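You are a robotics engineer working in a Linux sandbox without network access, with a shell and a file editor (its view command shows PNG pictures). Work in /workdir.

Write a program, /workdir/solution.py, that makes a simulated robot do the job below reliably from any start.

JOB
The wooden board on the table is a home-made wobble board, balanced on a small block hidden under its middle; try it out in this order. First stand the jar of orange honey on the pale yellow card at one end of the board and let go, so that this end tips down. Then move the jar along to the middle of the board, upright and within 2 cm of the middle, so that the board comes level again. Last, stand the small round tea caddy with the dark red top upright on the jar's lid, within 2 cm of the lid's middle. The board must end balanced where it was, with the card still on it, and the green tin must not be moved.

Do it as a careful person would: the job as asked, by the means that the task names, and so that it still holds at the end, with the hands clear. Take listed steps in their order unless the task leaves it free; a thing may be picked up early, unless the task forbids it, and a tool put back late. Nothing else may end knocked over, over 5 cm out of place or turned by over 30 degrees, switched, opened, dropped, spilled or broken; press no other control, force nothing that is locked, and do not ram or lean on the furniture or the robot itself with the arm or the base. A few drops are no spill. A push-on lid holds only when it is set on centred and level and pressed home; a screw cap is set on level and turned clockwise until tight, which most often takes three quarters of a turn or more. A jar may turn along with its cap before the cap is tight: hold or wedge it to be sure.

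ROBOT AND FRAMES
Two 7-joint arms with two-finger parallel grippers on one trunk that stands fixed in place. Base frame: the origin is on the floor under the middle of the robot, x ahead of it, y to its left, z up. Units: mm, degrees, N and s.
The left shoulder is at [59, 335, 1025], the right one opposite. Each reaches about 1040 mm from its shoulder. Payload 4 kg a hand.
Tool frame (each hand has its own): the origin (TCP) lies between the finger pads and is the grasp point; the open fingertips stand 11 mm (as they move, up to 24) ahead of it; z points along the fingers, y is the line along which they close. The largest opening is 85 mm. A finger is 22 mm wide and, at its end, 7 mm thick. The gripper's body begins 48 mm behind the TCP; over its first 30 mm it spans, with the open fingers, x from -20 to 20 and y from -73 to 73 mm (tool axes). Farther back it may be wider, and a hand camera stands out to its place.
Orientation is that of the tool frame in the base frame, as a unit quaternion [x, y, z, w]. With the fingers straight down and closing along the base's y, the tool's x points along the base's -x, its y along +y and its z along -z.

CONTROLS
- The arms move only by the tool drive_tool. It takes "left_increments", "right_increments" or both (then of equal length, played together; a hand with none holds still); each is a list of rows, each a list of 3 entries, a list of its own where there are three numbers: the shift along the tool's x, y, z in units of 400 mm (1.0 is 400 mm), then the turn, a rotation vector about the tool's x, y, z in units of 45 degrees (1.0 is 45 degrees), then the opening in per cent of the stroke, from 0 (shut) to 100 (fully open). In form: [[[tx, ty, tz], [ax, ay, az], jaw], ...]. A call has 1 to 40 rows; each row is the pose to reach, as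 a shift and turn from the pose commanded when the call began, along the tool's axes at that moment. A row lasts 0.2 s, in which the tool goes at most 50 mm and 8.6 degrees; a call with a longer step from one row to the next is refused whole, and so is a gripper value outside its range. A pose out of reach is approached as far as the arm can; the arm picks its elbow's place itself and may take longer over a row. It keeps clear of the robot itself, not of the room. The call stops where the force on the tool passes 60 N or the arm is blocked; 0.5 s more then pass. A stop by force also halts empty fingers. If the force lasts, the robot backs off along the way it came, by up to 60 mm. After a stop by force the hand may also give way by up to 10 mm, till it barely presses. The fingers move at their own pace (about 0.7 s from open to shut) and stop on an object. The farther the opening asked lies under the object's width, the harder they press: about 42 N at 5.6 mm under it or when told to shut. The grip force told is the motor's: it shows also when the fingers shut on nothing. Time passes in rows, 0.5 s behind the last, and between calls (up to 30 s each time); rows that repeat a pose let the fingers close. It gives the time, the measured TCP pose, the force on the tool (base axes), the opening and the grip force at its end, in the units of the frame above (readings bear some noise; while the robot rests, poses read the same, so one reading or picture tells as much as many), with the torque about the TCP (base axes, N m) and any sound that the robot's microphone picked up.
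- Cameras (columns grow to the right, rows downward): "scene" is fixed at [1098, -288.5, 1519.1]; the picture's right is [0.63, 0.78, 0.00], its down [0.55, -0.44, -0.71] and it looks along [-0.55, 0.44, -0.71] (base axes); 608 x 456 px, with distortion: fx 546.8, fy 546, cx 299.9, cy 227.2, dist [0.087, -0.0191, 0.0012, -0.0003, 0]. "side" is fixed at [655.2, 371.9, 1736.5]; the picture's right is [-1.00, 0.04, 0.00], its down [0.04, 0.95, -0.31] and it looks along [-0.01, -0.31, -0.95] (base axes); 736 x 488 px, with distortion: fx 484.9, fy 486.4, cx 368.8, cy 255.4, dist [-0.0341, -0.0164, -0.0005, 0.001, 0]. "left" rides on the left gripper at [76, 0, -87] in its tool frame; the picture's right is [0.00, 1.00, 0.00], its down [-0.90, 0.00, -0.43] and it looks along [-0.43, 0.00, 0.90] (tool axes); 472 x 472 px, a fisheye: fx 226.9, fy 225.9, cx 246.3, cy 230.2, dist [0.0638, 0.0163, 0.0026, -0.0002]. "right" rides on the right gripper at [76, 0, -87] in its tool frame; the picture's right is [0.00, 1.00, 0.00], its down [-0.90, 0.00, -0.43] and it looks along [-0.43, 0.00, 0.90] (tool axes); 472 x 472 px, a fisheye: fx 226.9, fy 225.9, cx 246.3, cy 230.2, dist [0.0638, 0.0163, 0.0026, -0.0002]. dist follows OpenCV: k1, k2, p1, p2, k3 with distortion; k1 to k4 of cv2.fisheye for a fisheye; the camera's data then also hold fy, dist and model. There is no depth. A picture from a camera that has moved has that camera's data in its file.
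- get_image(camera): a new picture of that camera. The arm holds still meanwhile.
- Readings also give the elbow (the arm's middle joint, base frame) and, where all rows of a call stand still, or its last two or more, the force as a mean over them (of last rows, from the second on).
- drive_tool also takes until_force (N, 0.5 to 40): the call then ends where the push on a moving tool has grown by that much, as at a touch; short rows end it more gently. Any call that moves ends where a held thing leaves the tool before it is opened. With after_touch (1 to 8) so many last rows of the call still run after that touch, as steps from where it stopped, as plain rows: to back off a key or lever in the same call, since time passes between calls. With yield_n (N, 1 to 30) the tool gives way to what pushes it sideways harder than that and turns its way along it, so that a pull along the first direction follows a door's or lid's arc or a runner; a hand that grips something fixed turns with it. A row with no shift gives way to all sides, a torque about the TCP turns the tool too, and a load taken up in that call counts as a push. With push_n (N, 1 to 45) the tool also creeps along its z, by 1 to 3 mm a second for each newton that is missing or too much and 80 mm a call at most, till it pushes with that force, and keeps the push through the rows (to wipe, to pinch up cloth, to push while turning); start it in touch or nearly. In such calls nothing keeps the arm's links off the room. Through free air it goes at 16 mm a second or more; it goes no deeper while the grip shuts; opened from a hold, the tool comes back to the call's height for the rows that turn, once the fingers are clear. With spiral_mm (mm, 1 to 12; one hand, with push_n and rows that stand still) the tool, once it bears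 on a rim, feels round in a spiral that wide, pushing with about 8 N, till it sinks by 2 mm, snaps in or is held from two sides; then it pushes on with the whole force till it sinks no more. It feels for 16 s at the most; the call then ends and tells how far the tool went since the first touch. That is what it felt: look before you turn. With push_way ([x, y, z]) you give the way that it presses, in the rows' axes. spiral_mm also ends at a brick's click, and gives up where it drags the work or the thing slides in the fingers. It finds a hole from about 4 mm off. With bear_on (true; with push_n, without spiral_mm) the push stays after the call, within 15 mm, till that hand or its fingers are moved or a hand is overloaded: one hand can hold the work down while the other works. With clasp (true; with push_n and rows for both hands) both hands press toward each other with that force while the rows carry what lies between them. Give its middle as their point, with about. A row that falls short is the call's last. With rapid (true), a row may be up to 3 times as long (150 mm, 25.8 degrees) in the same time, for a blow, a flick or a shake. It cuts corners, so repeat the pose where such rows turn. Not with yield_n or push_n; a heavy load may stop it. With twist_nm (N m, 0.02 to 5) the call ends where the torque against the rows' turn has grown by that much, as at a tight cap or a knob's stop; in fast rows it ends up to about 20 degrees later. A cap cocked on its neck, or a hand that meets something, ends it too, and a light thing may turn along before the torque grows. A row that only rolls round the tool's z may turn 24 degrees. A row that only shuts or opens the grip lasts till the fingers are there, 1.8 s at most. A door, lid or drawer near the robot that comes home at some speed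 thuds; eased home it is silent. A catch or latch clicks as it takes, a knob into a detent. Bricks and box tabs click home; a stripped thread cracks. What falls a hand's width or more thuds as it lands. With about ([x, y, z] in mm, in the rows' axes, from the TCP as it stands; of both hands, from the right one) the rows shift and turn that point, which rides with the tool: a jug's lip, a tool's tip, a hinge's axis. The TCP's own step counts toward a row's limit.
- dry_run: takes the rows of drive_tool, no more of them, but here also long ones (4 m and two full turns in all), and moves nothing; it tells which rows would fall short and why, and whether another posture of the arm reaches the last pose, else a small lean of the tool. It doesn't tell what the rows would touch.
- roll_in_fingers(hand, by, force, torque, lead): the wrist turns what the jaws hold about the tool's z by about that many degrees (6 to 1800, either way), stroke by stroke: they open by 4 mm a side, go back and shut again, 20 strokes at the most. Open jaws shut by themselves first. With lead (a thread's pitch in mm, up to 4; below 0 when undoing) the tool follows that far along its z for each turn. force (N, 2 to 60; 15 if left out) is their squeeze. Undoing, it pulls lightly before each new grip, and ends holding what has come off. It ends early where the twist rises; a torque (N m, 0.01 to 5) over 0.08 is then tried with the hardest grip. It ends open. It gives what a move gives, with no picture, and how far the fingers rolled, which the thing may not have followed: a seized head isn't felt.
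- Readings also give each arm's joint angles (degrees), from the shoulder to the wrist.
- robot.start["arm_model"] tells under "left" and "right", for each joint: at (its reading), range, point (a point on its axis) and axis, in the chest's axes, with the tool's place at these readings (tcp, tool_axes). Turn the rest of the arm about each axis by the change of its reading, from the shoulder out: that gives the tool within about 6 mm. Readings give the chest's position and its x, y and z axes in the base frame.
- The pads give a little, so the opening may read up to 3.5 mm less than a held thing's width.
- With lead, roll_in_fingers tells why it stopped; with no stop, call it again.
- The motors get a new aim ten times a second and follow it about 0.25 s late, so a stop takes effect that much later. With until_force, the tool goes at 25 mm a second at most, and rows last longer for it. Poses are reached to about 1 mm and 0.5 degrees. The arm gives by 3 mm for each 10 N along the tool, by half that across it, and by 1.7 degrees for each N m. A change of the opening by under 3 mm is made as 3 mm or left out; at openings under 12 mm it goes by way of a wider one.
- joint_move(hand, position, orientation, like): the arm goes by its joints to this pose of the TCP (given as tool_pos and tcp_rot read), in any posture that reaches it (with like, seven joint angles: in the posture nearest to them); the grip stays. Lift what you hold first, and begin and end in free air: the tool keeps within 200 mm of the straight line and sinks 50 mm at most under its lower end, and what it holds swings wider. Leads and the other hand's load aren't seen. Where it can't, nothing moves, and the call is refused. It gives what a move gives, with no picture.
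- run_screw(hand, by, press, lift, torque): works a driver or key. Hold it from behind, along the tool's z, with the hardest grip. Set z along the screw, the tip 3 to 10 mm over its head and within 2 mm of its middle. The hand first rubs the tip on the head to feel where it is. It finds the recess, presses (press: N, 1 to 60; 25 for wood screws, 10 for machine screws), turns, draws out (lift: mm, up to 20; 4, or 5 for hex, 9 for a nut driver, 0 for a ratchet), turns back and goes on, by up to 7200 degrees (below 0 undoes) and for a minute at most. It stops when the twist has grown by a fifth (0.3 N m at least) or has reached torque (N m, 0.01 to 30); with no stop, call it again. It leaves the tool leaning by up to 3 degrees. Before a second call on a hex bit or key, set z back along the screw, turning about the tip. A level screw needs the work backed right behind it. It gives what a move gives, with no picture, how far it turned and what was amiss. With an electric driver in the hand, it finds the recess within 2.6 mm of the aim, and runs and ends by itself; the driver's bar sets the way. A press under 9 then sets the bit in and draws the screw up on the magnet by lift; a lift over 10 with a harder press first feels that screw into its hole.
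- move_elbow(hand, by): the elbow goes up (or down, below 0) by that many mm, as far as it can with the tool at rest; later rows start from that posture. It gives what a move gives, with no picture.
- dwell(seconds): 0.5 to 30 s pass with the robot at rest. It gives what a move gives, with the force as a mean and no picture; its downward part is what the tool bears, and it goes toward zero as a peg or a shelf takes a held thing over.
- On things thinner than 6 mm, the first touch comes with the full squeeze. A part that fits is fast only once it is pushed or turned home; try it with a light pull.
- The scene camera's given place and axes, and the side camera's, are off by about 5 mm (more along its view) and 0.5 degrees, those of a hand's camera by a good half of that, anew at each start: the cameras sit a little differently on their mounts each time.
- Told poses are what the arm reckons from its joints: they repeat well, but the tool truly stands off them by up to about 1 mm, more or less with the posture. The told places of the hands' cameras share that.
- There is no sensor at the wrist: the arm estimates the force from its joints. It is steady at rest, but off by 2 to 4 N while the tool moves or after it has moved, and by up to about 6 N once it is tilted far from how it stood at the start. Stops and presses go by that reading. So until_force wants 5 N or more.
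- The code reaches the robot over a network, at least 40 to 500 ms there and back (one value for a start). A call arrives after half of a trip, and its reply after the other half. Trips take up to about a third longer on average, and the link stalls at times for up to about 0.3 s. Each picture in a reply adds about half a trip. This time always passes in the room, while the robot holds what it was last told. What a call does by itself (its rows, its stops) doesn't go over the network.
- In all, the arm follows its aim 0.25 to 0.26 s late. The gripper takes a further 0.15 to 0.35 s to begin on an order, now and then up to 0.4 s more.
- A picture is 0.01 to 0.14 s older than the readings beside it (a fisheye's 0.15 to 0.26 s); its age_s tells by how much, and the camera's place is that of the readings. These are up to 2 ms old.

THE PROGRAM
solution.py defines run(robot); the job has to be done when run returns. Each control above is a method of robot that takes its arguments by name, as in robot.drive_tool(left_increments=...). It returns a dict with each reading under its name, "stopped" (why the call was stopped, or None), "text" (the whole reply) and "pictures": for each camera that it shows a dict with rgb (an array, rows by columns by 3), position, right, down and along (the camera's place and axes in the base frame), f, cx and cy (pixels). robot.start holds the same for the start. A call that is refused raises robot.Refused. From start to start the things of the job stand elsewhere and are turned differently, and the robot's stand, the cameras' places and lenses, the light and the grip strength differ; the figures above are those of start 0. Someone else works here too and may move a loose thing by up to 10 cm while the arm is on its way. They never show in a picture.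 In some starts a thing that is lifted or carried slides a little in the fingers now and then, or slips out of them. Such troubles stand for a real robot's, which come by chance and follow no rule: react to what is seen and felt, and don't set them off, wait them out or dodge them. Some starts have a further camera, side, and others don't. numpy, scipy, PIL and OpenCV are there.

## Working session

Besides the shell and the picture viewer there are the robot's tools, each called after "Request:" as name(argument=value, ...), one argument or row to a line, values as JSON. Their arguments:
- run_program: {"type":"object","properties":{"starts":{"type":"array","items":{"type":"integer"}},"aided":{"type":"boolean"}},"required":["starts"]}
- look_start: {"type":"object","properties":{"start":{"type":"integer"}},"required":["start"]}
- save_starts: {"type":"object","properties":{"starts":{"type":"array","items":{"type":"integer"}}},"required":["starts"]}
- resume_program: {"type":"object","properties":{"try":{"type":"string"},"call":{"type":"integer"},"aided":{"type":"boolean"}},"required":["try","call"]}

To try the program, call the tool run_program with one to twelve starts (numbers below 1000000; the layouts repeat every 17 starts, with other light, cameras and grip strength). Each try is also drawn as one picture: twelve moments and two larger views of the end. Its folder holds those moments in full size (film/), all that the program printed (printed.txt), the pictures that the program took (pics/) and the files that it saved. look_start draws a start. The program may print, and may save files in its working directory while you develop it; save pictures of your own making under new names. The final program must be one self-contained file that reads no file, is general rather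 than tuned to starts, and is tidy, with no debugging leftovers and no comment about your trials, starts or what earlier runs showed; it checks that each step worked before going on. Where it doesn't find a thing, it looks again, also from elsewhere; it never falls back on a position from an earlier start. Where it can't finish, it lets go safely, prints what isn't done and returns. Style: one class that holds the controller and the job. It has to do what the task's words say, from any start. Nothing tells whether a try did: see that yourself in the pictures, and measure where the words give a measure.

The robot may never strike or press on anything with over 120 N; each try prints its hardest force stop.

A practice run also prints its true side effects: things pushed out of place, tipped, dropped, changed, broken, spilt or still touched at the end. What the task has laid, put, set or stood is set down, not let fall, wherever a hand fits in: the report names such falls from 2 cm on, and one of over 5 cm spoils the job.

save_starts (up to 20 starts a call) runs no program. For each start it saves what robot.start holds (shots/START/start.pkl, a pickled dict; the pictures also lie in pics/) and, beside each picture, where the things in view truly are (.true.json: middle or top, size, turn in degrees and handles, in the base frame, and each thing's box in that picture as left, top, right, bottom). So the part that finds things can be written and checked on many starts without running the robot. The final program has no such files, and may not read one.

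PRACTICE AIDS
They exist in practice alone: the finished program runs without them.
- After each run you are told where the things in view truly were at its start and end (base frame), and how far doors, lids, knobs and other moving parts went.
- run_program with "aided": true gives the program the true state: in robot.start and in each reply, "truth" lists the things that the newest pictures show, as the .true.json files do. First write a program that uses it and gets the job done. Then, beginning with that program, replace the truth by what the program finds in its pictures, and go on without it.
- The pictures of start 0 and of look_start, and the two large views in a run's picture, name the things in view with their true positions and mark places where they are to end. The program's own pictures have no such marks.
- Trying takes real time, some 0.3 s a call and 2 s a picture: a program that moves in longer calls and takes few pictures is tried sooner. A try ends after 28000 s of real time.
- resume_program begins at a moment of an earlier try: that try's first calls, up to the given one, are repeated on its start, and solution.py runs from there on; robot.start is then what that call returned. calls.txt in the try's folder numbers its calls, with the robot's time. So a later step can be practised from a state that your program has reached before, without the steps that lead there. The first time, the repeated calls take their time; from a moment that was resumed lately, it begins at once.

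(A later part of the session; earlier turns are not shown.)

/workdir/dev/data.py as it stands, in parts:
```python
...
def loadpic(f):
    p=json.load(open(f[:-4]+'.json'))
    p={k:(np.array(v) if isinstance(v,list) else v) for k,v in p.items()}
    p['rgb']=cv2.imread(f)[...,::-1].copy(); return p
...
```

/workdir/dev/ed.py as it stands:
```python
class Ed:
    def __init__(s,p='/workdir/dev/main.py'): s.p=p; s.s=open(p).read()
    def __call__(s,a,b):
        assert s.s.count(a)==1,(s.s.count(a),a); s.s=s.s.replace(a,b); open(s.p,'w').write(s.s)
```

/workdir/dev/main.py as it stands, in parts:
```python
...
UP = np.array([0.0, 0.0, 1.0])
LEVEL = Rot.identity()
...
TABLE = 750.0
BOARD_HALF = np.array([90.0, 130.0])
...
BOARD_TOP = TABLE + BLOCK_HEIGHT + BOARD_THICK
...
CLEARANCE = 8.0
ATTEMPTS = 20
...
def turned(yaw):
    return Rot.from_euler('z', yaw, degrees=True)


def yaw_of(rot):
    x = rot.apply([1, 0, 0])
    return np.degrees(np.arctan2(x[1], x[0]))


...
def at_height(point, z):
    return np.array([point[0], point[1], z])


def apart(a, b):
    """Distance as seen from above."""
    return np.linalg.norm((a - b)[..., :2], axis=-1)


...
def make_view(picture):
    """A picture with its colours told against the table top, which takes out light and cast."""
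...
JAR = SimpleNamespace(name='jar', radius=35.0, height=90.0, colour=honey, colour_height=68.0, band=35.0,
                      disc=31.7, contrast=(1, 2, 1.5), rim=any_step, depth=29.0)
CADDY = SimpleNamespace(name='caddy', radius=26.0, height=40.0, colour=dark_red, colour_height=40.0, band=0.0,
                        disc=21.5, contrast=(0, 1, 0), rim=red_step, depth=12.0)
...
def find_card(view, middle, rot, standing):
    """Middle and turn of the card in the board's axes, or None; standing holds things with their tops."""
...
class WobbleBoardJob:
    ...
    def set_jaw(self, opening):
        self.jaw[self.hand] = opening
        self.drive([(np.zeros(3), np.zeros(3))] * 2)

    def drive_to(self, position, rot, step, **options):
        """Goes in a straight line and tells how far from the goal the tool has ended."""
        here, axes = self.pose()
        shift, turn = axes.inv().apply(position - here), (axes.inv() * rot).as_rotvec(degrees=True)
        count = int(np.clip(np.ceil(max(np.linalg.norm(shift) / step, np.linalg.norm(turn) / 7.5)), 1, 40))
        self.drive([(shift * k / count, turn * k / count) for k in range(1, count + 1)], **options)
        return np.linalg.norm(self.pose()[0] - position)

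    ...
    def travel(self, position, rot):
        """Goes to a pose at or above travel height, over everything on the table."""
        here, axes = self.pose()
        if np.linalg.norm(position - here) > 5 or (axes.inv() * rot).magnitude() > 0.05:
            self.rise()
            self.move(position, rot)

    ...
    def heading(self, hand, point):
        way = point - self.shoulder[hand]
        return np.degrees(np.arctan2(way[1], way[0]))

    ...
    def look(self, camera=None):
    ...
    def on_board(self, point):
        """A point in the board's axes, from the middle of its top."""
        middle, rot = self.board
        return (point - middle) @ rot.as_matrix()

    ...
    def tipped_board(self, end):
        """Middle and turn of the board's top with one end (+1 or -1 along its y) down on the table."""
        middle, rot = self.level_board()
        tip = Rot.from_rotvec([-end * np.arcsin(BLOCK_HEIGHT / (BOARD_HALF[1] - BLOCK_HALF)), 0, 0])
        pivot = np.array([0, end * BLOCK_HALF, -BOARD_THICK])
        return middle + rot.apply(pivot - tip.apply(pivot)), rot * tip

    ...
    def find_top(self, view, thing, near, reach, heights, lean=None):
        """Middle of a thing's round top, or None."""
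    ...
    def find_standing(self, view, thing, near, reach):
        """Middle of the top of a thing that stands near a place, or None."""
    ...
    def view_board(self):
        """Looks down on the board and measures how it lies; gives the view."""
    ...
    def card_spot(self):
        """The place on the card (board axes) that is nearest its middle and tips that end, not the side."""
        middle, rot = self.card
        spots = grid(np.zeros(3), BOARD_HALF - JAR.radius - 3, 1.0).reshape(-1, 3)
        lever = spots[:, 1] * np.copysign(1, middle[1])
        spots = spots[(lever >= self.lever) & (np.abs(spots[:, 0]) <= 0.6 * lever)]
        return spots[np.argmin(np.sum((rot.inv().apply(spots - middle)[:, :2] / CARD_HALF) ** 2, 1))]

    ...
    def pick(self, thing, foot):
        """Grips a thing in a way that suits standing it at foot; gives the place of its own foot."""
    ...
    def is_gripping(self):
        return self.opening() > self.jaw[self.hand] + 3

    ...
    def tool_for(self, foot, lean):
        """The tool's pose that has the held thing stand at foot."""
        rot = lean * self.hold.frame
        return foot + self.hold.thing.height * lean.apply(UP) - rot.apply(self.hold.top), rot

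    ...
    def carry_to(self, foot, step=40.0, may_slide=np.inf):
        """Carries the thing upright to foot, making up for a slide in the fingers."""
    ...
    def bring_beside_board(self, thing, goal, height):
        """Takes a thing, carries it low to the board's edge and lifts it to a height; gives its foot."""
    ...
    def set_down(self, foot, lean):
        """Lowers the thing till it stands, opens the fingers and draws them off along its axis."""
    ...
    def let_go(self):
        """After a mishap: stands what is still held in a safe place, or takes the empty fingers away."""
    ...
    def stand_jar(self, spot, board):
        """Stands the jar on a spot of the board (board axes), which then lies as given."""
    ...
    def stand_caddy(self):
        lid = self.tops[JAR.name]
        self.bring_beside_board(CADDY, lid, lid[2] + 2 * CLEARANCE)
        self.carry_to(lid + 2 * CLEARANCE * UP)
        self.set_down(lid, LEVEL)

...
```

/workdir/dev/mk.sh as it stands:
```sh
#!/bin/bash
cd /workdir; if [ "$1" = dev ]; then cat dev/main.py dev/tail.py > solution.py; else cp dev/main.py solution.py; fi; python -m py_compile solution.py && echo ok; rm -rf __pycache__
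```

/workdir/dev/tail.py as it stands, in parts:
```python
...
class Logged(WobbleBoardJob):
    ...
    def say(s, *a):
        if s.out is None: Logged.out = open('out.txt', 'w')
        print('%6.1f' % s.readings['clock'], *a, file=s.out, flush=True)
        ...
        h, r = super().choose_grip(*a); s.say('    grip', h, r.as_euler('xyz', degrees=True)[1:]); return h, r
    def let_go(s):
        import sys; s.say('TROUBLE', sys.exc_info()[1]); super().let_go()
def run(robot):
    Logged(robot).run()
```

```bash
cd /workdir/dev; cp main.py main_v1.py; cat > /tmp/edit1.py <<'EOF'
import sys; sys.path.insert(0,'/workdir/dev')
from ed import Ed
rep=Ed()
s=rep.s
i=s.index("    def stand_caddy(self):"); j=s.index("    def run(self):")
rep(s[i:j], '''    def stand_caddy(self):
        lid = self.tops[JAR.name]
        self.bring_beside_board(CADDY, lid, lid[2] + 2 * CLEARANCE)
        self.carry_to(lid + 2 * CLEARANCE * UP)
        self.set_down(lid, LEVEL)

    def take_caddy_off(self):
        """Lifts the caddy over the jar and stands it on the table beside the board."""
        height = BOARD_TOP + JAR.height + 2 * CLEARANCE
        start = self.pick(CADDY, self.parking)
        self.carry_to(at_height(start, height), 10.0)
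        self.carry_to(at_height(self.parking, height))
        self.hold.refuge = self.parking, LEVEL
        self.carry_to(self.parking + CLEARANCE * UP)
        self.set_down(self.parking, LEVEL)

    def inspect(self):
        """Measures the board; gives the card and the tops of jar and caddy, or None for what is not on it."""
        view = self.view_board()
        middle, rot = self.board
        caddy = self.find_standing(view, CADDY, middle, 200)
        covered = caddy is not None and caddy[2] > BOARD_TOP + JAR.height
        lid = self.tops.get(JAR.name) if covered else self.find_standing(view, JAR, middle, 200)
        standing = [(thing, top) for thing, top in ((JAR, lid), (CADDY, caddy)) if top is not None]
        card = find_card(view, middle, rot, standing)
        return card, *(top if top is not None and self.is_over_board(top) else None for top in (lid, caddy))

    def next_step(self):
        """Inspects the board; gives in words what is not done, if anything, and the action for it, if any."""
        card, lid, caddy = self.inspect()
        self.card = card or self.card
        self.board_home = self.board_home or self.level_board()
        jar = np.full(2, np.inf) if lid is None else self.on_board(lid)[:2]
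        slope = np.degrees(self.board[1].inv().apply(UP)[:2])
        level = np.linalg.norm(slope) < 3.5
        centred = np.linalg.norm(jar - self.balance[:2]) < 11
        if caddy is not None and self.parking is not None:
            if not level or lid is None or apart(caddy, lid) > 13:
                return 'the caddy is not in the middle of the lid', self.take_caddy_off
            if apart(self.level_board()[0], self.board_home[0]) > 20:
                return 'the board is not where it was', None
            return None if card else 'the card is not to be seen on the board', None
        if not self.tipped:
            if self.card is None:
                self.searches += 1
                raise RuntimeError('the card is not to be seen on the board')
            spot = self.card_spot()
            end = np.sign(spot[1])
            on_card = np.linalg.norm(jar - spot[:2]) < 15
            self.tipped = on_card and -end * slope[1] > 4
            if not self.tipped:
                self.lever = min(self.lever + 10 * on_card, 80)
                return ('the jar has not tipped the board from the card',
                        lambda: self.stand_jar(self.card_spot(), self.tipped_board(end)))
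        if centred and level:
            return 'the caddy is not on the jar', self.stand_caddy
        if centred:
            self.balance[:2] = 8 * slope / np.linalg.norm(slope)
        return ('the jar does not balance the board in its middle',
                lambda: self.stand_jar(self.balance, self.level_board()))

    def work(self):
        """Does step after step, each again if it went wrong; gives what is left undone, or None."""
        undone = 'nothing has been moved'
        for attempts_left in range(ATTEMPTS, -1, -1):
            try:
                self.let_go()
                undone, action = self.next_step()
                if action is None or not attempts_left:
                    break
                action()
            except (RuntimeError, self.robot.Refused) as trouble:
                print(f'Trouble: {trouble}.')
        return undone

''')
rep('''        self.board = self.board_home = self.card = None
''','''        self.board = self.board_home = self.card = self.parking = None
''')
rep('''    def level_board(self):''','''    def is_over_board(self, point):
        return np.all(np.abs(self.on_board(point)[:2]) <= BOARD_HALF)

    def level_board(self):''')
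rep('''        if np.any(np.abs(self.on_board(foot)[:2]) > BOARD_HALF):
            return TABLE + thing.height, LEVEL''','''        if not self.is_over_board(foot):
            return TABLE + thing.height, LEVEL''')
rep('''            beside = np.any(np.abs(self.on_board(foot)[:2]) > BOARD_HALF)
            self.carry_to(foot, 10.0, may_slide=25 if beside else np.inf)''','''            self.carry_to(foot, 10.0, may_slide=np.inf if self.is_over_board(foot) else 25)''')
rep('''            heading = self.heading(self.hand, middle)
            self.travel(''','''            heading = self.heading(self.hand, middle) + (0, 20, -20)[self.searches % 3]
            self.travel(''')
rep('''        hold = self.hold
        if not self.is_gripping():''','''        hold = self.hold
        if self.readings[self.hand + '_grip_force'] < 10:
            self.set_jaw(self.jaw[self.hand])
        if not self.is_gripping():''')
rep('''        else:
            self.carry_to(start + CLEARANCE * UP, 4.0, may_slide=12)
''','''        else:
            self.parking = gate
            self.carry_to(start + CLEARANCE * UP, 4.0, may_slide=12)
''')
rep('''            if apart(here, foot) > 5:
                self.drive_to(*self.tool_for(at_height(foot, here[2] + 3), self.hold.lean), 15.0)
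''','''            self.hold.refuge = None
            if apart(here, foot) > 5:
                height = max(here[2] + 3, BOARD_TOP + CLEARANCE)
                for via in (here, foot):
                    self.drive_to(*self.tool_for(at_height(via, height), self.hold.lean), 15.0)
''')
EOF
python /tmp/edit1.py; python - <<'EOF'
import sys; sys.path.insert(0,'/workdir/dev')
from ed import Ed
rep=Ed('/workdir/dev/tail.py')
rep('''    def let_go(s):
        import sys; s.say('TROUBLE', sys.exc_info()[1]); super().let_go()
def run(robot):
    Logged(robot).run()''','''    def inspect(s):
        r = super().inspect(); s.say('CARD', r[0] and (r[0][0], round(yaw_of(r[0][1])))); return r
_print = print
def run(robot):
    global print
    job = Logged(robot)
    def print(*a, **k):
        if 'file' not in k and str(a[0]).startswith('Trouble'): job.say('TROUBLE', *a)
        _print(*a, **k)
    job.run()''')
EOF
cat summ.py; cat data.py; python --version; ls ../runs | tail -30
```

```text
import sys,json,re,numpy as np
for d in sys.argv[1:]:
    L=json.load(open(d+'/log.json')); B=[l['truth'] for l in L if l['tag']=='view_board']; o=d.split('_start')[1]+':'
    c=lambda T,k:np.array(T[k]['centre'][:2])
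    tip=[T for T in B if T['board']['tilt']>=5 and T['jar']['centre'][2]>810]
    if tip:
        T=tip[0]; a=np.radians(T['card']['yaw']); e=c(T,'jar')-c(T,'card'); e[1]+=5.2*np.sign(c(T,'board')[1]-c(T,'jar')[1])
        o+=' card(%.0f,%.0f) lev %.0f'%(e@[np.cos(a),np.sin(a)],e@[-np.sin(a),np.cos(a)],abs(c(T,'board')[1]-c(T,'jar')[1])-5.2)
    else: o+=' NO TIP'
    T=B[-1]; o+=' | mid %.0f lid %.0f z%d tilt %d/%d moved %.0f/%.0f'%(np.linalg.norm(c(T,'jar')-c(T,'board')),np.linalg.norm(c(T,'jar')-c(T,'caddy')),T['caddy']['centre'][2],T['board']['tilt'],T['caddy']['tilt'],np.linalg.norm(c(T,'board')-c(B[0],'board')),np.linalg.norm(c(T,'card')-c(B[0],'card')))
    ev=[]; last=0; thing=''
    for line in open(d+'/out.txt'):
        w=line.split()
        if 'set_jaw' in line: last=0
        if 'see#' in line: thing=w[2]; pos=re.findall(r'[-\d.]+',line.split('[')[1])[:3] if '[' in line else ''
        if 'SLID' in line and float(w[2])-last>3: ev.append('%s slid %.0f'%(thing[0],float(w[2])-last)); last=float(w[2])
        if 'TROUBLE' in line: ev.append('T@%s '%w[0]+('lost' if 'left the tool' in line else ' '.join(w[3:9])))
    print(o,'| looks',len(B),'|','; '.join(ev))
import json,glob,pickle,cv2,numpy as np,os
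def key(n): return [k for k in('jar','card','board','caddy','tin') if k in n][0]
def loadpic(f):
    p=json.load(open(f[:-4]+'.json'))
    p={k:(np.array(v) if isinstance(v,list) else v) for k,v in p.items()}
    p['rgb']=cv2.imread(f)[...,::-1].copy(); return p
def run(d):
    fs=[f for f in sorted(glob.glob(d+'/pics/*.png')) if not os.path.basename(f).startswith('000_')]
    L=json.load(open(d+'/log.json'))
    out=[]
    for f,l in zip(fs,L):
        assert l['cam'] in f,(f,l['cam'])
        out.append(dict(l,file=f))
    return out
def shot(s):
    d=pickle.load(open(f'shots/{s}/start.pkl','rb')); T={}
    for f in glob.glob(f'shots/{s}/pics/*.true.json'):
        for o in json.load(open(f))['things']: T[key(o['name'])]=o
    return d,T
def project(pic,P):
    d=np.asarray(P,float)-pic['position']
    x,y,z=d@pic['right'],d@pic['down'],d@pic['along']; k=pic['dist']
    if pic['model']=='fisheye':
        r=np.hypot(x,y)+1e-9; t=np.arctan2(r,z); t2=t*t
        s=t*(1+t2*(k[0]+t2*(k[1]+t2*(k[2]+t2*k[3]))))/r; u,v=x*s,y*s
    else:
        x,y=x/z,y/z; r2=x*x+y*y; s=1+r2*(k[0]+r2*(k[1]+r2*k[4]))
        u=x*s+2*k[2]*x*y+k[3]*(r2+2*x*x); v=y*s+k[2]*(r2+2*y*y)+2*k[3]*x*y
    return np.stack([pic['cx']+pic['f']*u,pic['cy']+pic['fy']*v],-1)
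def sample(img,uv):
    sh=uv.shape[:-1]; uv=uv.reshape(-1,2).astype(np.float32); n=len(uv); pad=(-n)%1000
    uv=np.r_[uv,np.zeros((pad,2),np.float32)].reshape(-1,1000,2)
    o=cv2.remap(img,uv,None,cv2.INTER_LINEAR); return o.reshape(-1,*img.shape[2:])[:n].reshape(*sh,*img.shape[2:])
Python 3.13.15
005_start2
005_start6
005_start7
005_start8
005_start9
007_start0
007_start1
007_start4
008_start1
008_start3
009_start11
009_start12
009_start2
009_start5
009_start6
009_start7
009_start8
009_start9
010_start17
010_start21
010_start27
010_start30
010_start31
010_start32
010_start33
010_start36
010_start40
010_start41
010_start43
010_start45
```

```bash
cd /workdir/dev; cat e7.py; cat > e8.py <<'EOF'
import glob,sys,json
import data
from main import *
from data import loadpic
np.set_printoptions(precision=1,suppress=True)
for d in sorted(sum((glob.glob(f'../runs/{a}_*') for a in sys.argv[1:]),[])):
    L=data.run(d)
    c=[l for l in L if l['tag']=='check_hold' and l['truth']['caddy']['centre'][2]>890]
    l=c[0]; T=l['truth']
    v=make_view(loadpic(l['file'])); h=l['cam']; rot=Rot.from_quat(l['st'][h+'_tcp_rot']); v['position']+=rot.apply(l['off'])
    J=WobbleBoardJob.__new__(WobbleBoardJob); J.tops={}; J.board=(np.array(T['board']['centre'])+7*UP,turned(T['board']['yaw']))
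    lid=np.array(T['jar']['centre'])+45*UP
    t=J.find_standing(v,JAR,lid,110)
    print(d[-9:],None if t is None else t-lid, rot.inv().apply(lid-l['st'][h+'_tool_pos']).round())
EOF
python e8.py 009 010
```

```text
import sys,time,glob; sys.path.insert(0,'dev')
import numpy as np, data
from main import *
np.set_printoptions(precision=0,suppress=True,linewidth=160,sign=' ')
for d in sorted(sum([glob.glob(f'runs/{k}_*') for k in sys.argv[1:]],[])):
    print(d[9:].ljust(9),end='')
    for l in data.run(d):
        if l['tag']=='view_board':
            h=l['cam']; v=make_view(data.loadpic(l['file'])); R=Rot.from_quat(l['st'][h+'_tcp_rot']); v['position']+=R.apply(l['off']); T=l['truth']
            rot=Rot.from_rotvec([6.6*(T['board']['tilt']>3),0,0],degrees=True); top=np.array(T['board']['centre'])+rot.apply([0,0,7])
            q,m,r=fit_board(v,top,rot)
            st=[(t,np.array(T[t.name]['centre'])+r.apply(UP)*t.height/2) for t in(JAR,CADDY) if apart(np.array(T[t.name]['centre']),m)<200]
            c=find_card(v,m,r,st)
            print('None' if c is None else '%2.0f/%2.0f'%(apart(m+r.apply(c[0]),np.array(T['card']['centre'])),abs((yaw_of(c[1])-T['card']['yaw']+90)%180-90)),end='  ')
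    print()
9_start11 [-1.3  1.5 -1. ] [108.  55. 111.]
9_start12 [-2.1  0.4 -1. ] [115.  74. 113.]
09_start2 [-1.1  0.1  0. ] [128. 133. 132.]
09_start5 [-2.6 -2.1 -1. ] [100.  -1. 107.]
09_start6 [-1.   2.8  0. ] [111. 113. 120.]
09_start7 [-2.8  1.  -1. ] [66. 52. 98.]
09_start8 [ 0.3 -0.4  0. ] [ 93. 144. 111.]
09_start9 [-2.3  0.3 -1. ] [110.  79. 113.]
0_start17 [-1.3 -0.6 -1. ] [111. 147. 113.]
0_start21 [-0.4 -0.7 -1. ] [108. 133. 110.]
0_start27 [-0.9 -1.1  0. ] [ 88. -39. 102.]
0_start30 [1.2 0.8 0. ] [120.  49. 118.]
0_start31 [-3.6  0.8 -1. ] [113.  73. 115.]
0_start32 [ 0.5 -0.9  0. ] [103. 123. 108.]
0_start33 [-0.9  1.1  0. ] [ 94.  51. 103.]
0_start36 [0.1 3.8 0. ] [ 99. 139. 107.]
0_start40 [-2.6  1.4  0. ] [113. 115. 116.]
0_start41 [-2.3  0.6 -1. ] [58. 63. 90.]
0_start43 [-0.2 -1.2 -1. ] [106.  80. 119.]
0_start45 [-0.1  1.6 -1. ] [106.  60. 109.]
```

```bash
cd /workdir/dev; python - <<'EOF'
from ed import Ed
rep=Ed()
rep('''lid[2] + 2 * CLEARANCE)
        self.carry_to(lid''','''lid[2] + 2 * CLEARANCE)
        seen = self.find_top(self.look(), JAR, lid, 110, [lid[2], lid[2] - CLEARANCE, TABLE + JAR.height])
        if seen is not None and apart(seen, lid) > 12:
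            raise RuntimeError('the jar has been moved')
        self.carry_to(lid''')
EOF
./mk.sh dev
```

```text
ok
```

Request:
run_program(
  starts=[46,47,48,49,50,51,52,53,54,55,56,57],
  aided=true,
)

```text
start 46: the program ran to its end; ended at 109 s after 96 calls; force stops 0; side effects: none; picture: runs/011_start46/film.png
truly, at the start (base frame, mm): sealed jar of orchard honey middle [739.0, -212.0, 795.0], turned -100.0 degrees; time card 11 middle [821.0, -2.0, 778.0], turned 22.0 degrees; bread board middle [780.0, 50.0, 771.0], turned 180.0 degrees; caddy of black tea middle [538.0, 451.0, 770.0], turned -45.0 degrees
truly, at the end (base frame, mm): sealed jar of orchard honey middle [778.0, 50.0, 824.0], turned -100.0 degrees; time card 11 middle [821.0, -2.0, 778.0], turned 23.0 degrees; bread board middle [780.0, 50.0, 771.0], turned -180.0 degrees; caddy of black tea middle [778.0, 51.0, 889.0], turned -47.0 degrees; tin of peas middle [876.0, -250.0, 805.0], turned 180.0 degrees
Done.

start 47: the program ran to its end; ended at 115 s after 93 calls; force stops 0; side effects: none; picture: runs/011_start47/film.png
truly, at the start (base frame, mm): sealed jar of orchard honey middle [667.0, -383.0, 795.0], turned -97.0 degrees; time card 11 middle [755.0, -130.0, 778.0], turned 74.0 degrees; bread board middle [780.0, -50.0, 771.0], turned -180.0 degrees; caddy of black tea middle [565.0, 151.0, 770.0], turned -98.0 degrees
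truly, at the end (base frame, mm): sealed jar of orchard honey middle [779.0, -47.0, 823.0], turned -99.0 degrees; time card 11 middle [755.0, -130.0, 778.0], turned 74.0 degrees; bread board middle [780.0, -50.0, 771.0], turned -180.0 degrees; caddy of black tea middle [779.0, -47.0, 888.0], turned -99.0 degrees; tin of peas middle [1016.0, -350.0, 805.0], turned -180.0 degrees
Done.

start 48: the program ran to its end; ended at 122 s after 95 calls; force stops 0; side effects: none; picture: runs/011_start48/film.png
truly, at the start (base frame, mm): sealed jar of orchard honey middle [652.0, -262.0, 795.0], turned -100.0 degrees; time card 11 middle [765.0, -75.0, 778.0], turned -58.0 degrees; bread board middle [780.0, -50.0, 771.0], turned 180.0 degrees; caddy of black tea middle [672.0, 335.0, 770.0], turned -97.0 degrees
truly, at the end (base frame, mm): sealed jar of orchard honey middle [781.0, -49.0, 824.0], turned -100.0 degrees; time card 11 middle [765.0, -75.0, 778.0], turned -58.0 degrees; bread board middle [780.0, -50.0, 771.0], turned 180.0 degrees; caddy of black tea middle [784.0, -48.0, 889.0], turned -96.0 degrees; tin of peas middle [913.0, -350.0, 805.0], turned 180.0 degrees
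Done.

start 49: the program ran to its end; ended at 123 s after 99 calls; force stops 0; side effects: none; picture: runs/011_start49/film.png
truly, at the start (base frame, mm): sealed jar of orchard honey middle [747.0, -219.0, 795.0], turned -175.0 degrees; time card 11 middle [745.0, -36.0, 778.0], turned 71.0 degrees; bread board middle [780.0, 0.0, 771.0], turned 180.0 degrees; caddy of black tea middle [764.0, 497.0, 770.0], turned -138.0 degrees
truly, at the end (base frame, mm): sealed jar of orchard honey middle [779.0, 3.0, 823.0], turned -174.0 degrees; time card 11 middle [745.0, -35.0, 778.0], turned 70.0 degrees; bread board middle [780.0, 0.0, 771.0], turned 179.0 degrees; caddy of black tea middle [778.0, 4.0, 888.0], turned -139.0 degrees; tin of peas middle [950.0, -191.0, 805.0], turned 180.0 degrees
Done.

start 50: the program ran to its end; ended at 115 s after 97 calls; force stops 0; side effects: none; picture: runs/011_start50/film.png
truly, at the start (base frame, mm): sealed jar of orchard honey middle [867.0, -350.0, 795.0], turned -11.0 degrees; time card 11 middle [812.0, -26.0, 778.0], turned -91.0 degrees; bread board middle [780.0, 50.0, 771.0], turned 180.0 degrees; caddy of black tea middle [603.0, 534.0, 770.0], turned -155.0 degrees
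truly, at the end (base frame, mm): sealed jar of orchard honey middle [778.0, 49.0, 823.0], turned -22.0 degrees; time card 11 middle [812.0, -26.0, 778.0], turned -91.0 degrees; bread board middle [780.0, 50.0, 771.0], turned 180.0 degrees; caddy of black tea middle [777.0, 49.0, 888.0], turned -161.0 degrees; tin of peas middle [950.0, -208.0, 805.0], turned 180.0 degrees
Done.

start 51: the program ran to its end; ended at 131 s after 119 calls; force stops 0; side effects: none; picture: runs/011_start51/film.png
truly, at the start (base frame, mm): sealed jar of orchard honey middle [700.0, -153.0, 795.0], turned -130.0 degrees; time card 11 middle [783.0, 0.0, 778.0], turned 137.0 degrees; bread board middle [780.0, 50.0, 771.0], turned 180.0 degrees; caddy of black tea middle [779.0, 402.0, 770.0], turned 130.0 degrees
truly, at the end (base frame, mm): sealed jar of orchard honey middle [780.0, 52.0, 824.0], turned -122.0 degrees; time card 11 middle [783.0, 0.0, 778.0], turned 137.0 degrees; bread board middle [780.0, 50.0, 771.0], turned 180.0 degrees; caddy of black tea middle [778.0, 53.0, 889.0], turned 129.0 degrees; tin of peas middle [950.0, -312.0, 805.0], turned 180.0 degrees
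Trouble: the jar has slid in the fingers.
Done.

start 52: the program ran to its end; ended at 135 s after 99 calls; force stops 0; side effects: none; picture: runs/011_start52/film.png
truly, at the start (base frame, mm): sealed jar of orchard honey middle [586.0, -272.0, 795.0], turned -130.0 degrees; time card 11 middle [772.0, -25.0, 778.0], turned 132.0 degrees; bread board middle [780.0, 0.0, 771.0], turned 180.0 degrees; caddy of black tea middle [533.0, 47.0, 770.0], turned 79.0 degrees
truly, at the end (base frame, mm): sealed jar of orchard honey middle [780.0, 2.0, 824.0], turned -129.0 degrees; time card 11 middle [773.0, -25.0, 778.0], turned 132.0 degrees; bread board middle [781.0, 0.0, 771.0], turned 180.0 degrees; caddy of black tea middle [782.0, 3.0, 889.0], turned 78.0 degrees; tin of peas middle [950.0, -361.0, 805.0], turned 180.0 degrees
Done.

start 53: the program ran to its end; ended at 113 s after 102 calls; force stops 0; side effects: none; picture: runs/011_start53/film.png
truly, at the start (base frame, mm): sealed jar of orchard honey middle [695.0, -262.0, 795.0], turned 45.0 degrees; time card 11 middle [798.0, -69.0, 778.0], turned 33.0 degrees; bread board middle [780.0, 0.0, 771.0], turned 180.0 degrees; caddy of black tea middle [777.0, 284.0, 770.0], turned -68.0 degrees
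truly, at the end (base frame, mm): sealed jar of orchard honey middle [778.0, 4.0, 823.0], turned 50.0 degrees; time card 11 middle [798.0, -69.0, 778.0], turned 33.0 degrees; bread board middle [780.0, 0.0, 771.0], turned -180.0 degrees; caddy of black tea middle [780.0, 4.0, 888.0], turned -60.0 degrees; tin of peas middle [950.0, -401.0, 805.0], turned 180.0 degrees
Done.

start 54: the program ran to its end; ended at 128 s after 97 calls; force stops 0; side effects: none; picture: runs/011_start54/film.png
truly, at the start (base frame, mm): sealed jar of orchard honey middle [800.0, -233.0, 795.0], turned -14.0 degrees; time card 11 middle [763.0, 64.0, 778.0], turned 65.0 degrees; bread board middle [780.0, 100.0, 771.0], turned 180.0 degrees; caddy of black tea middle [887.0, 294.0, 770.0], turned -135.0 degrees
truly, at the end (base frame, mm): sealed jar of orchard honey middle [781.0, 102.0, 824.0], turned -14.0 degrees; time card 11 middle [764.0, 65.0, 778.0], turned 65.0 degrees; bread board middle [781.0, 100.0, 771.0], turned 180.0 degrees; caddy of black tea middle [783.0, 104.0, 889.0], turned -135.0 degrees
Done.

start 55: the program ran to its end; ended at 193 s after 129 calls; force stops 0; side effects: none; picture: runs/011_start55/film.png
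truly, at the start (base frame, mm): sealed jar of orchard honey middle [566.0, -157.0, 795.0], turned 75.0 degrees; time card 11 middle [761.0, -70.0, 778.0], turned 107.0 degrees; bread board middle [780.0, -50.0, 771.0], turned 180.0 degrees; caddy of black tea middle [752.0, 224.0, 770.0], turned 44.0 degrees
truly, at the end (base frame, mm): sealed jar of orchard honey middle [779.0, -50.0, 824.0], turned 75.0 degrees; time card 11 middle [761.0, -70.0, 778.0], turned 107.0 degrees; bread board middle [780.0, -50.0, 771.0], turned 180.0 degrees; caddy of black tea middle [779.0, -48.0, 889.0], turned 54.0 degrees; tin of peas middle [920.0, -350.0, 805.0], turned 180.0 degrees
Trouble: the left hand fell short: stopped in row 5 (left hand): the held thing left the tool; the commanded pose is now the measured one.
Trouble: the left hand fell short: stopped in row 4 (left hand): the held thing left the tool; the commanded pose is now the measured one.
Done.

start 56: the program ran to its end; ended at 133 s after 95 calls; force stops 0; side effects: none; picture: runs/011_start56/film.png
truly, at the start (base frame, mm): sealed jar of orchard honey middle [723.0, -288.0, 795.0], turned 177.0 degrees; time card 11 middle [751.0, -104.0, 778.0], turned -173.0 degrees; bread board middle [780.0, -50.0, 771.0], turned 180.0 degrees; caddy of black tea middle [625.0, 157.0, 770.0], turned 50.0 degrees
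truly, at the end (base frame, mm): sealed jar of orchard honey middle [779.0, -49.0, 824.0], turned 178.0 degrees; time card 11 middle [751.0, -104.0, 778.0], turned -173.0 degrees; bread board middle [780.0, -50.0, 771.0], turned 179.0 degrees; caddy of black tea middle [781.0, -48.0, 889.0], turned 50.0 degrees; tin of peas middle [950.0, -428.0, 805.0], turned 180.0 degrees
Done.

start 57: the program ran to its end; ended at 117 s after 94 calls; force stops 0; side effects: none; picture: runs/011_start57/film.png
truly, at the start (base frame, mm): sealed jar of orchard honey middle [673.0, -171.0, 795.0], turned 39.0 degrees; time card 11 middle [780.0, -30.0, 778.0], turned -90.0 degrees; bread board middle [780.0, 50.0, 771.0], turned 180.0 degrees; caddy of black tea middle [720.0, 337.0, 770.0], turned 0.0 degrees
truly, at the end (base frame, mm): sealed jar of orchard honey middle [780.0, 51.0, 823.0], turned 38.0 degrees; time card 11 middle [780.0, -30.0, 778.0], turned -90.0 degrees; bread board middle [780.0, 50.0, 771.0], turned 180.0 degrees; caddy of black tea middle [782.0, 50.0, 888.0], turned 0.0 degrees; tin of peas middle [950.0, -361.0, 805.0], turned 180.0 degrees
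Done.
```

```bash
cd /workdir; python dev/summ.py runs/011_*; grep -n -B12 -A14 TROUBLE runs/011_start55/out.txt | cut -c1-170
```

```text
46: card(-9,-0) lev 56 | mid 2 lid 1 z889 tilt 0/0 moved 0/0 | looks 4 | 
47: card(5,-1) lev 76 | mid 3 lid 0 z888 tilt 0/0 moved 0/0 | looks 4 | 
48: card(7,-7) lev 36 | mid 1 lid 3 z889 tilt 0/0 moved 0/0 | looks 4 | 
49: card(2,-10) lev 38 | mid 3 lid 1 z888 tilt 0/1 moved 0/1 | looks 4 | 
50: card(-0,-4) lev 76 | mid 2 lid 1 z888 tilt 0/0 moved 0/0 | looks 4 | 
51: card(1,-4) lev 47 | mid 2 lid 2 z889 tilt 0/0 moved 0/0 | looks 5 | j slid 39; T@32.0 the jar has slid in the; j slid 7; j slid 5
52: card(-5,9) lev 36 | mid 2 lid 2 z889 tilt 0/0 moved 1/1 | looks 4 | 
53: card(2,1) lev 67 | mid 4 lid 2 z888 tilt 0/1 moved 0/0 | looks 4 | 
54: card(0,2) lev 36 | mid 2 lid 3 z889 tilt 0/2 moved 1/1 | looks 4 | 
55: card(-10,4) lev 32 | mid 1 lid 2 z889 tilt 0/0 moved 0/0 | looks 6 | T@127.3 lost; T@151.2 lost
56: card(-1,-0) lev 54 | mid 1 lid 2 z889 tilt 0/0 moved 0/0 | looks 4 | 
57: card(-5,0) lev 75 | mid 1 lid 2 z888 tilt 0/0 moved 0/0 | looks 4 | 
83- 112.8 l reach_round [830.4 219.4 825.1] w 85.3 0.1 F [-2.5, -0.5, 1.1] 
84- 112.8     see#35 caddy [828.9 218.9 789.8] err [-0.1  1.9 -0.2] tilt 0 
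85- 116.8 l feel_down [828.1 219.4 778.1] w 85.3 0.2 F [-3.1, -1.3, 1.5] 
86- 116.8     see#36 caddy [829.3 218.9 791. ] err [0.3 1.9 1. ] tilt 0 
87- 119.6 l set_jaw [828.  219.3 778.1] w 52.0 20.3 F [-3.1, -0.8, 1.4] 
88- 119.6     see#37 caddy [829.5 219.5 791.1] err [0.5 1.5 1.1] tilt 0 
89- 121.7 l carry_to [827.4 219.4 785.9] w 52.0 20.6 F [-2.9, -1.9, -0.3] 
90- 121.7     see#38 caddy [829.  219.4 798.6] err [-0.   1.4  1.6] tilt 0 
91- 124.2 l carry_to [827.8 219.6 910.2] w 52.0 20.8 F [-2.7, -2.0, 0.0] 
92- 124.2     see#39 caddy [829.4 219.8 924.2] err [0.4 1.8 1.2] tilt 0 
93- 124.2     see#40 jar None  true [779. -50. 869.]
94- 127.3 l carry_to [798.8  65.7 911.5] w 38.0 0.1 F [-2.0, 0.4, 0.1] stopped in row 5 (left h
95: 127.3 TROUBLE Trouble: the left hand fell short: stopped in row 5 (left hand): the held thing left the tool; the commanded pose is now the measured one.
96- 129.1 l let_go [798.4  65.9 961.2] w 38.0 0.0 F [-2.9, -1.0, 1.0] 
97- 131.2 l set_jaw [798.4  65.8 961.2] w 85.3 0.1 F [-3.1, -1.0, 1.2] 
98- 132.8 l travel [699.8  -4.5 970.5] w 85.3 0.0 F [-2.9, 0.5, 0.8] 
99- 132.8 BOARD [780.9 -47.5 778.5] [ 0.2 -0.   0.1] ([780.0, -50.0, 771.0], 180.0, 0)
100- 132.8     see#41 caddy [811.6 158.6 772.9] err [  4.6  13.6 -17.1] tilt 0 
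101- 132.8     see#41 jar [775.3 -45.4 880. ] err [-3.7  4.6 11. ] tilt 0 
102- 132.8 CARD (array([-22., -18.,   0.]), -69)
103- 132.8 NEXT the caddy is not on the jar {'jar': ([779.0, -50.0, 824.0], 0), 'card': ([761.0, -70.0, 778.0], 0), 'caddy': ([807.0, 145.0, 770.0], 0)}
104- 132.8     grip left [-30. -21.]
105- 136.7 l travel [807.5 146.2 960.3] w 85.3 0.0 F [-2.7, 0.3, 0.9] 
106- 136.7     see#42 caddy [806.4 148.  781.9] err [-0.6  3.  -8.1] tilt 0 
107- 140.0 l reach_round [807.5 149.1 825. ] w 85.3 0.0 F [-2.4, -1.2, 0.9] 
108- 140.0     see#43 caddy [807.2 147.1 789.8] err [ 0.2  2.1 -0.2] tilt 0 
109- 144.0 l feel_down [807.1 147.4 778.1] w 85.3 0.1 F [-2.6, -0.3, 1.1] 
110- 144.0     see#44 caddy [807.4 147.1 790.7] err [0.4 2.1 0.7] tilt 0 
111- 146.6 l set_jaw [807.1 147.4 778.1] w 52.0 20.5 F [-2.8, -0.3, 1.0] 
112- 146.6     see#45 caddy [808. 148. 791.] err [1. 2. 1.] tilt 0 
113- 148.6 l carry_to [806.5 147.5 784.4] w 52.0 20.2 F [-2.3, -0.4, -0.8] 
114- 148.6     see#46 caddy [807.4 148.1 797.3] err [0.4 2.1 1.3] tilt 0 
115- 151.2 l carry_to [805.9 147.1 911.5] w 38.5 0.0 F [-2.5, -1.1, 1.0] stopped in row 4 (left h
116: 151.2 TROUBLE Trouble: the left hand fell short: stopped in row 4 (left hand): the held thing left the tool; the commanded pose is now the measured one.
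117- 152.9 l let_go [805.1 147.3 961. ] w 38.5 0.0 F [-2.8, -0.7, 0.2] 
118- 155.1 l set_jaw [805.3 147.3 960.9] w 85.3 0.1 F [-3.0, -0.5, 0.5] 
119- 157.8 l travel [701.4  -4.2 970. ] w 85.3 0.1 F [-0.5, -1.0, 0.7] 
120- 157.8 BOARD [780.7 -47.7 779.1] [ 0.2 -0.1  0.1] ([780.0, -50.0, 771.0], 180.0, 0)
121- 157.8     see#47 caddy [818.3 159.3 775. ] err [  4.3  12.3 -15. ] tilt 0 
122- 157.8     see#47 jar [775.9 -45.5 880.2] err [-3.1  4.5 11.2] tilt 0 
123- 157.8 CARD (array([-20., -20.,   0.]), -72)
124- 157.8 NEXT the caddy is not on the jar {'jar': ([779.0, -50.0, 824.0], 0), 'card': ([761.0, -70.0, 778.0], 0), 'caddy': ([814.0, 147.0, 770.0], 0)}
125- 157.8     grip left [-30.  -20.9]
126- 161.5 l travel [814.2 149.4 961.2] w 85.3 0.0 F [-1.6, -0.7, 0.2] 
127- 161.5     see#48 caddy [813.  149.8 781.5] err [-1.   2.8 -8.5] tilt 0 
128- 164.8 l reach_round [813.6 150.2 824.7] w 85.3 0.1 F [-2.7, -1.8, 0.5] 
129- 164.8     see#49 caddy [814.  149.  789.9] err [-0.   2.  -0.1] tilt 0 
130- 168.8 l feel_down [814.2 148.6 777.5] w 85.3 0.1 F [-1.1, -2.6, 0.8] 
```

```bash
cd /workdir/dev; cat > e9.py <<'EOF'
import glob,sys,json
import data
from main import *
np.set_printoptions(precision=0,suppress=True)
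for d in sorted(sum((glob.glob(f'../runs/{a}_*') for a in sys.argv[1:]),[])):
    L=json.load(open(d+'/log.json'))
    c=[l for l in L if l['tag']=='check_hold' and l['truth']['caddy']['centre'][2]>890]
    l=c[0]; T=l['truth']; h=l['cam']
    g=np.array(T['caddy']['centre'])-T['board']['centre']
    c0=[l for l in L if l['tag']=='check_hold' and 772<l['truth']['caddy']['centre'][2]<790][0]
    print(d.split('start')[1],h[0],g[:2],round(np.hypot(*g[:2])),(np.array(c0['truth']['caddy']['centre'])-T['board']['centre'])[:2],Rot.from_quat(l['st'][h+'_tcp_rot']).as_euler('xyz',degrees=True)[1:],end=' | ')
EOF
python e9.py 010 011 | fold -w 200
```

```text
17 l [-132.  172.] 217 [ -1. 351.] [-30.  -8.] | 21 l [-97. 175.] 200 [-31. 273.] [-30. -18.] | 27 l [-134.   22.] 136 [-236.   84.] [-30. -26.] | 30 l [-131.  112.] 172 [-214.  202.] [-30. -24.] | 31
 l [-131.  114.] 174 [-110.  384.] [-30. -15.] | 32 l [-128.  143.] 192 [-16. 497.] [-30.  -6.] | 33 l [-129.   50.] 138 [-177.  485.] [-30.  -1.] | 36 l [-101.  171.] 199 [ -3. 285.] [-30. -15.] | 40
 l [-130.  141.] 192 [-60. 286.] [-30. -11.] | 41 r [-134.   11.] 134 [-202.   -5.] [-30.  25.] | 43 l [-131.  115.] 174 [-95. 406.] [-30. -13.] | 45 r [-159.   -1.] 159 [-159.   -1.] [-30.  24.] | 46
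 l [-131.   39.] 137 [-242.  401.] [-30.  -4.] | 47 l [-129.  112.] 171 [-216.  201.] [-30. -24.] | 48 l [-127.   98.] 160 [-108.  384.] [-30. -14.] | 49 l [-131.  142.] 193 [-17. 496.] [-30.  -6.] | 
50 l [-130.   40.] 136 [-177.  485.] [-30.  -1.] | 51 l [-131.  143.] 194 [ -2. 351.] [-30.  -9.] | 52 r [-130. -108.] 169 [-239.  -46.] [-30.  28.] | 53 l [-132.  169.] 214 [ -5. 284.] [-30. -14.] | 
54 l [131. 141.] 192 [106. 194.] [-36. -10.] | 55 l [ 49. 268.] 272 [ 49. 268.] [-30. -18.] | 56 l [-127.  114.] 171 [-155.  207.] [-30. -23.] | 57 l [-130.  141.] 192 [-60. 288.] [-30. -11.] | 
```

```bash
cd /workdir/dev; python - <<'EOF'
from ed import Ed
rep=Ed()
rep('''            if not level or lid is None or apart(caddy, lid) > 13:
                return 'the caddy is not in the middle of the lid', self.take_caddy_off
''','''            if not (level and centred):
                return 'the board is not balanced under the caddy', self.take_caddy_off
            if apart(caddy, lid) > 13:
                return 'the caddy is not in the middle of the lid', self.stand_caddy
''')
rep("self.carry_to(at_height(start, BOARD_TOP + CLEARANCE), 3.0)","self.carry_to(at_height(start, max(start[2], BOARD_TOP) + CLEARANCE), 3.0)")
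EOF
./mk.sh dev
```

```text
ok
```

Request:
run_program(
  starts=[58,59,60,61,62,63,64,65,66,67,68,69],
  aided=true,
)

```text
start 58: the program ran to its end; ended at 107 s after 100 calls; force stops 0; side effects: none; picture: runs/012_start58/film.png
truly, at the start (base frame, mm): sealed jar of orchard honey middle [611.0, -307.0, 795.0], turned -82.0 degrees; time card 11 middle [771.0, -95.0, 778.0], turned -173.0 degrees; bread board middle [780.0, -50.0, 771.0], turned 180.0 degrees; caddy of black tea middle [582.0, -55.0, 770.0], turned -147.0 degrees; tin of peas middle [883.0, -350.0, 805.0], turned 180.0 degrees
truly, at the end (base frame, mm): sealed jar of orchard honey middle [778.0, -46.0, 824.0], turned -82.0 degrees; time card 11 middle [772.0, -94.0, 778.0], turned -173.0 degrees; bread board middle [781.0, -50.0, 771.0], turned 180.0 degrees; caddy of black tea middle [777.0, -45.0, 889.0], turned -145.0 degrees; tin of peas middle [883.0, -350.0, 805.0], turned 180.0 degrees
Done.

start 59: the program ran to its end; ended at 103 s after 95 calls; force stops 0; side effects: none; picture: runs/012_start59/film.png
truly, at the start (base frame, mm): sealed jar of orchard honey middle [761.0, -364.0, 795.0], turned -54.0 degrees; time card 11 middle [748.0, -71.0, 778.0], turned 32.0 degrees; bread board middle [780.0, 0.0, 771.0], turned 180.0 degrees; caddy of black tea middle [834.0, 291.0, 770.0], turned -14.0 degrees
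truly, at the end (base frame, mm): sealed jar of orchard honey middle [781.0, 1.0, 823.0], turned -54.0 degrees; time card 11 middle [748.0, -64.0, 778.0], turned 31.0 degrees; bread board middle [781.0, 0.0, 771.0], turned 180.0 degrees; caddy of black tea middle [779.0, -1.0, 888.0], turned -14.0 degrees; tin of peas middle [950.0, -336.0, 805.0], turned 180.0 degrees
Done.

start 60: the program ran to its end; ended at 99 s after 93 calls; force stops 0; side effects: none; picture: runs/012_start60/film.png
truly, at the start (base frame, mm): sealed jar of orchard honey middle [637.0, -353.0, 795.0], turned 146.0 degrees; time card 11 middle [754.0, -88.0, 778.0], turned -159.0 degrees; bread board middle [780.0, -50.0, 771.0], turned 180.0 degrees; caddy of black tea middle [686.0, 357.0, 770.0], turned -161.0 degrees
truly, at the end (base frame, mm): sealed jar of orchard honey middle [778.0, -48.0, 824.0], turned 146.0 degrees; time card 11 middle [754.0, -89.0, 778.0], turned -159.0 degrees; bread board middle [781.0, -51.0, 771.0], turned 180.0 degrees; caddy of black tea middle [775.0, -49.0, 889.0], turned -161.0 degrees
Done.

start 61: the program ran to its end; ended at 128 s after 95 calls; force stops 0; side effects: none; picture: runs/012_start61/film.png
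truly, at the start (base frame, mm): sealed jar of orchard honey middle [647.0, -266.0, 795.0], turned 46.0 degrees; time card 11 middle [796.0, -82.0, 778.0], turned -99.0 degrees; bread board middle [780.0, 0.0, 771.0], turned 180.0 degrees; caddy of black tea middle [544.0, 85.0, 770.0], turned 29.0 degrees
truly, at the end (base frame, mm): sealed jar of orchard honey middle [779.0, 0.0, 823.0], turned 47.0 degrees; time card 11 middle [796.0, -82.0, 778.0], turned -99.0 degrees; bread board middle [781.0, 0.0, 771.0], turned 180.0 degrees; caddy of black tea middle [778.0, -1.0, 888.0], turned 21.0 degrees; tin of peas middle [950.0, -392.0, 805.0], turned 180.0 degrees
Done.

start 62: the program ran to its end; ended at 127 s after 101 calls; force stops 0; side effects: none; picture: runs/012_start62/film.png
truly, at the start (base frame, mm): sealed jar of orchard honey middle [673.0, -282.0, 795.0], turned -13.0 degrees; time card 11 middle [765.0, -89.0, 778.0], turned 55.0 degrees; bread board middle [780.0, -50.0, 771.0], turned 180.0 degrees; caddy of black tea middle [621.0, -50.0, 770.0], turned 172.0 degrees
truly, at the end (base frame, mm): sealed jar of orchard honey middle [780.0, -46.0, 824.0], turned -13.0 degrees; time card 11 middle [765.0, -89.0, 778.0], turned 55.0 degrees; bread board middle [780.0, -50.0, 771.0], turned 180.0 degrees; caddy of black tea middle [780.0, -43.0, 888.0], turned 172.0 degrees
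Done.

start 63: the program ran to its end; ended at 148 s after 114 calls; force stops 0; side effects: none; picture: runs/012_start63/film.png
truly, at the start (base frame, mm): sealed jar of orchard honey middle [739.0, -212.0, 795.0], turned -100.0 degrees; time card 11 middle [821.0, -2.0, 778.0], turned 22.0 degrees; bread board middle [780.0, 50.0, 771.0], turned 180.0 degrees; caddy of black tea middle [538.0, 451.0, 770.0], turned -45.0 degrees
truly, at the end (base frame, mm): sealed jar of orchard honey middle [780.0, 55.0, 824.0], turned -99.0 degrees; time card 11 middle [824.0, 3.0, 778.0], turned 26.0 degrees; bread board middle [780.0, 52.0, 771.0], turned -177.0 degrees; caddy of black tea middle [782.0, 60.0, 888.0], turned -46.0 degrees; tin of peas middle [876.0, -250.0, 805.0], turned -180.0 degrees
Trouble: the jar sits askew in the fingers.
Done.

start 64: the program ran to its end; ended at 108 s after 100 calls; force stops 0; side effects: none; picture: runs/012_start64/film.png
truly, at the start (base frame, mm): sealed jar of orchard honey middle [667.0, -383.0, 795.0], turned -97.0 degrees; time card 11 middle [755.0, -130.0, 778.0], turned 74.0 degrees; bread board middle [780.0, -50.0, 771.0], turned 180.0 degrees; caddy of black tea middle [565.0, 151.0, 770.0], turned -98.0 degrees
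truly, at the end (base frame, mm): sealed jar of orchard honey middle [777.0, -50.0, 823.0], turned -99.0 degrees; time card 11 middle [756.0, -131.0, 778.0], turned 74.0 degrees; bread board middle [780.0, -50.0, 771.0], turned -180.0 degrees; caddy of black tea middle [773.0, -52.0, 888.0], turned -100.0 degrees; tin of peas middle [1016.0, -350.0, 805.0], turned 180.0 degrees
Done.

start 65: the program ran to its end; ended at 135 s after 97 calls; force stops 0; side effects: none; picture: runs/012_start65/film.png
truly, at the start (base frame, mm): sealed jar of orchard honey middle [652.0, -262.0, 795.0], turned -100.0 degrees; time card 11 middle [765.0, -75.0, 778.0], turned -58.0 degrees; bread board middle [780.0, -50.0, 771.0], turned 180.0 degrees; caddy of black tea middle [672.0, 335.0, 770.0], turned -97.0 degrees
truly, at the end (base frame, mm): sealed jar of orchard honey middle [780.0, -50.0, 824.0], turned -101.0 degrees; time card 11 middle [766.0, -75.0, 778.0], turned -58.0 degrees; bread board middle [781.0, -50.0, 771.0], turned 180.0 degrees; caddy of black tea middle [784.0, -49.0, 889.0], turned -96.0 degrees; tin of peas middle [913.0, -350.0, 805.0], turned 180.0 degrees
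Done.

start 66: the program ran to its end; ended at 139 s after 121 calls; force stops 0; side effects: none; picture: runs/012_start66/film.png
truly, at the start (base frame, mm): sealed jar of orchard honey middle [747.0, -219.0, 795.0], turned -175.0 degrees; time card 11 middle [745.0, -36.0, 778.0], turned 71.0 degrees; bread board middle [780.0, 0.0, 771.0], turned 180.0 degrees; caddy of black tea middle [764.0, 497.0, 770.0], turned -138.0 degrees
truly, at the end (base frame, mm): sealed jar of orchard honey middle [780.0, 1.0, 823.0], turned -175.0 degrees; time card 11 middle [745.0, -36.0, 778.0], turned 70.0 degrees; bread board middle [781.0, 0.0, 771.0], turned 180.0 degrees; caddy of black tea middle [781.0, 0.0, 889.0], turned -139.0 degrees; tin of peas middle [950.0, -191.0, 805.0], turned 180.0 degrees
Trouble: the jar sits askew in the fingers.
Done.

start 67: the program ran to its end; ended at 113 s after 95 calls; force stops 0; side effects: none; picture: runs/012_start67/film.png
truly, at the start (base frame, mm): sealed jar of orchard honey middle [867.0, -350.0, 795.0], turned -11.0 degrees; time card 11 middle [812.0, -26.0, 778.0], turned -91.0 degrees; bread board middle [780.0, 50.0, 771.0], turned 180.0 degrees; caddy of black tea middle [603.0, 534.0, 770.0], turned -155.0 degrees
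truly, at the end (base frame, mm): sealed jar of orchard honey middle [780.0, 48.0, 823.0], turned -12.0 degrees; time card 11 middle [812.0, -26.0, 778.0], turned -91.0 degrees; bread board middle [780.0, 50.0, 771.0], turned -180.0 degrees; caddy of black tea middle [782.0, 50.0, 888.0], turned -155.0 degrees; tin of peas middle [950.0, -208.0, 805.0], turned 180.0 degrees
Done.

start 68: the program ran to its end; ended at 118 s after 96 calls; force stops 0; side effects: none; picture: runs/012_start68/film.png
truly, at the start (base frame, mm): sealed jar of orchard honey middle [700.0, -153.0, 795.0], turned -130.0 degrees; time card 11 middle [783.0, 0.0, 778.0], turned 137.0 degrees; bread board middle [780.0, 50.0, 771.0], turned 180.0 degrees; caddy of black tea middle [779.0, 402.0, 770.0], turned 130.0 degrees
truly, at the end (base frame, mm): sealed jar of orchard honey middle [780.0, 53.0, 824.0], turned -128.0 degrees; time card 11 middle [784.0, 1.0, 778.0], turned 137.0 degrees; bread board middle [781.0, 51.0, 771.0], turned 180.0 degrees; caddy of black tea middle [782.0, 56.0, 889.0], turned 129.0 degrees; tin of peas middle [950.0, -312.0, 805.0], turned 180.0 degrees
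Done.

start 69: the program ran to its end; ended at 102 s after 92 calls; force stops 0; side effects: none; picture: runs/012_start69/film.png
truly, at the start (base frame, mm): sealed jar of orchard honey middle [586.0, -272.0, 795.0], turned -130.0 degrees; time card 11 middle [772.0, -25.0, 778.0], turned 132.0 degrees; bread board middle [780.0, 0.0, 771.0], turned 180.0 degrees; caddy of black tea middle [533.0, 47.0, 770.0], turned 79.0 degrees
truly, at the end (base frame, mm): sealed jar of orchard honey middle [778.0, 2.0, 824.0], turned -128.0 degrees; time card 11 middle [772.0, -25.0, 778.0], turned 132.0 degrees; bread board middle [780.0, 0.0, 771.0], turned 180.0 degrees; caddy of black tea middle [777.0, 4.0, 889.0], turned 78.0 degrees; tin of peas middle [950.0, -361.0, 805.0], turned 180.0 degrees
Done.
```

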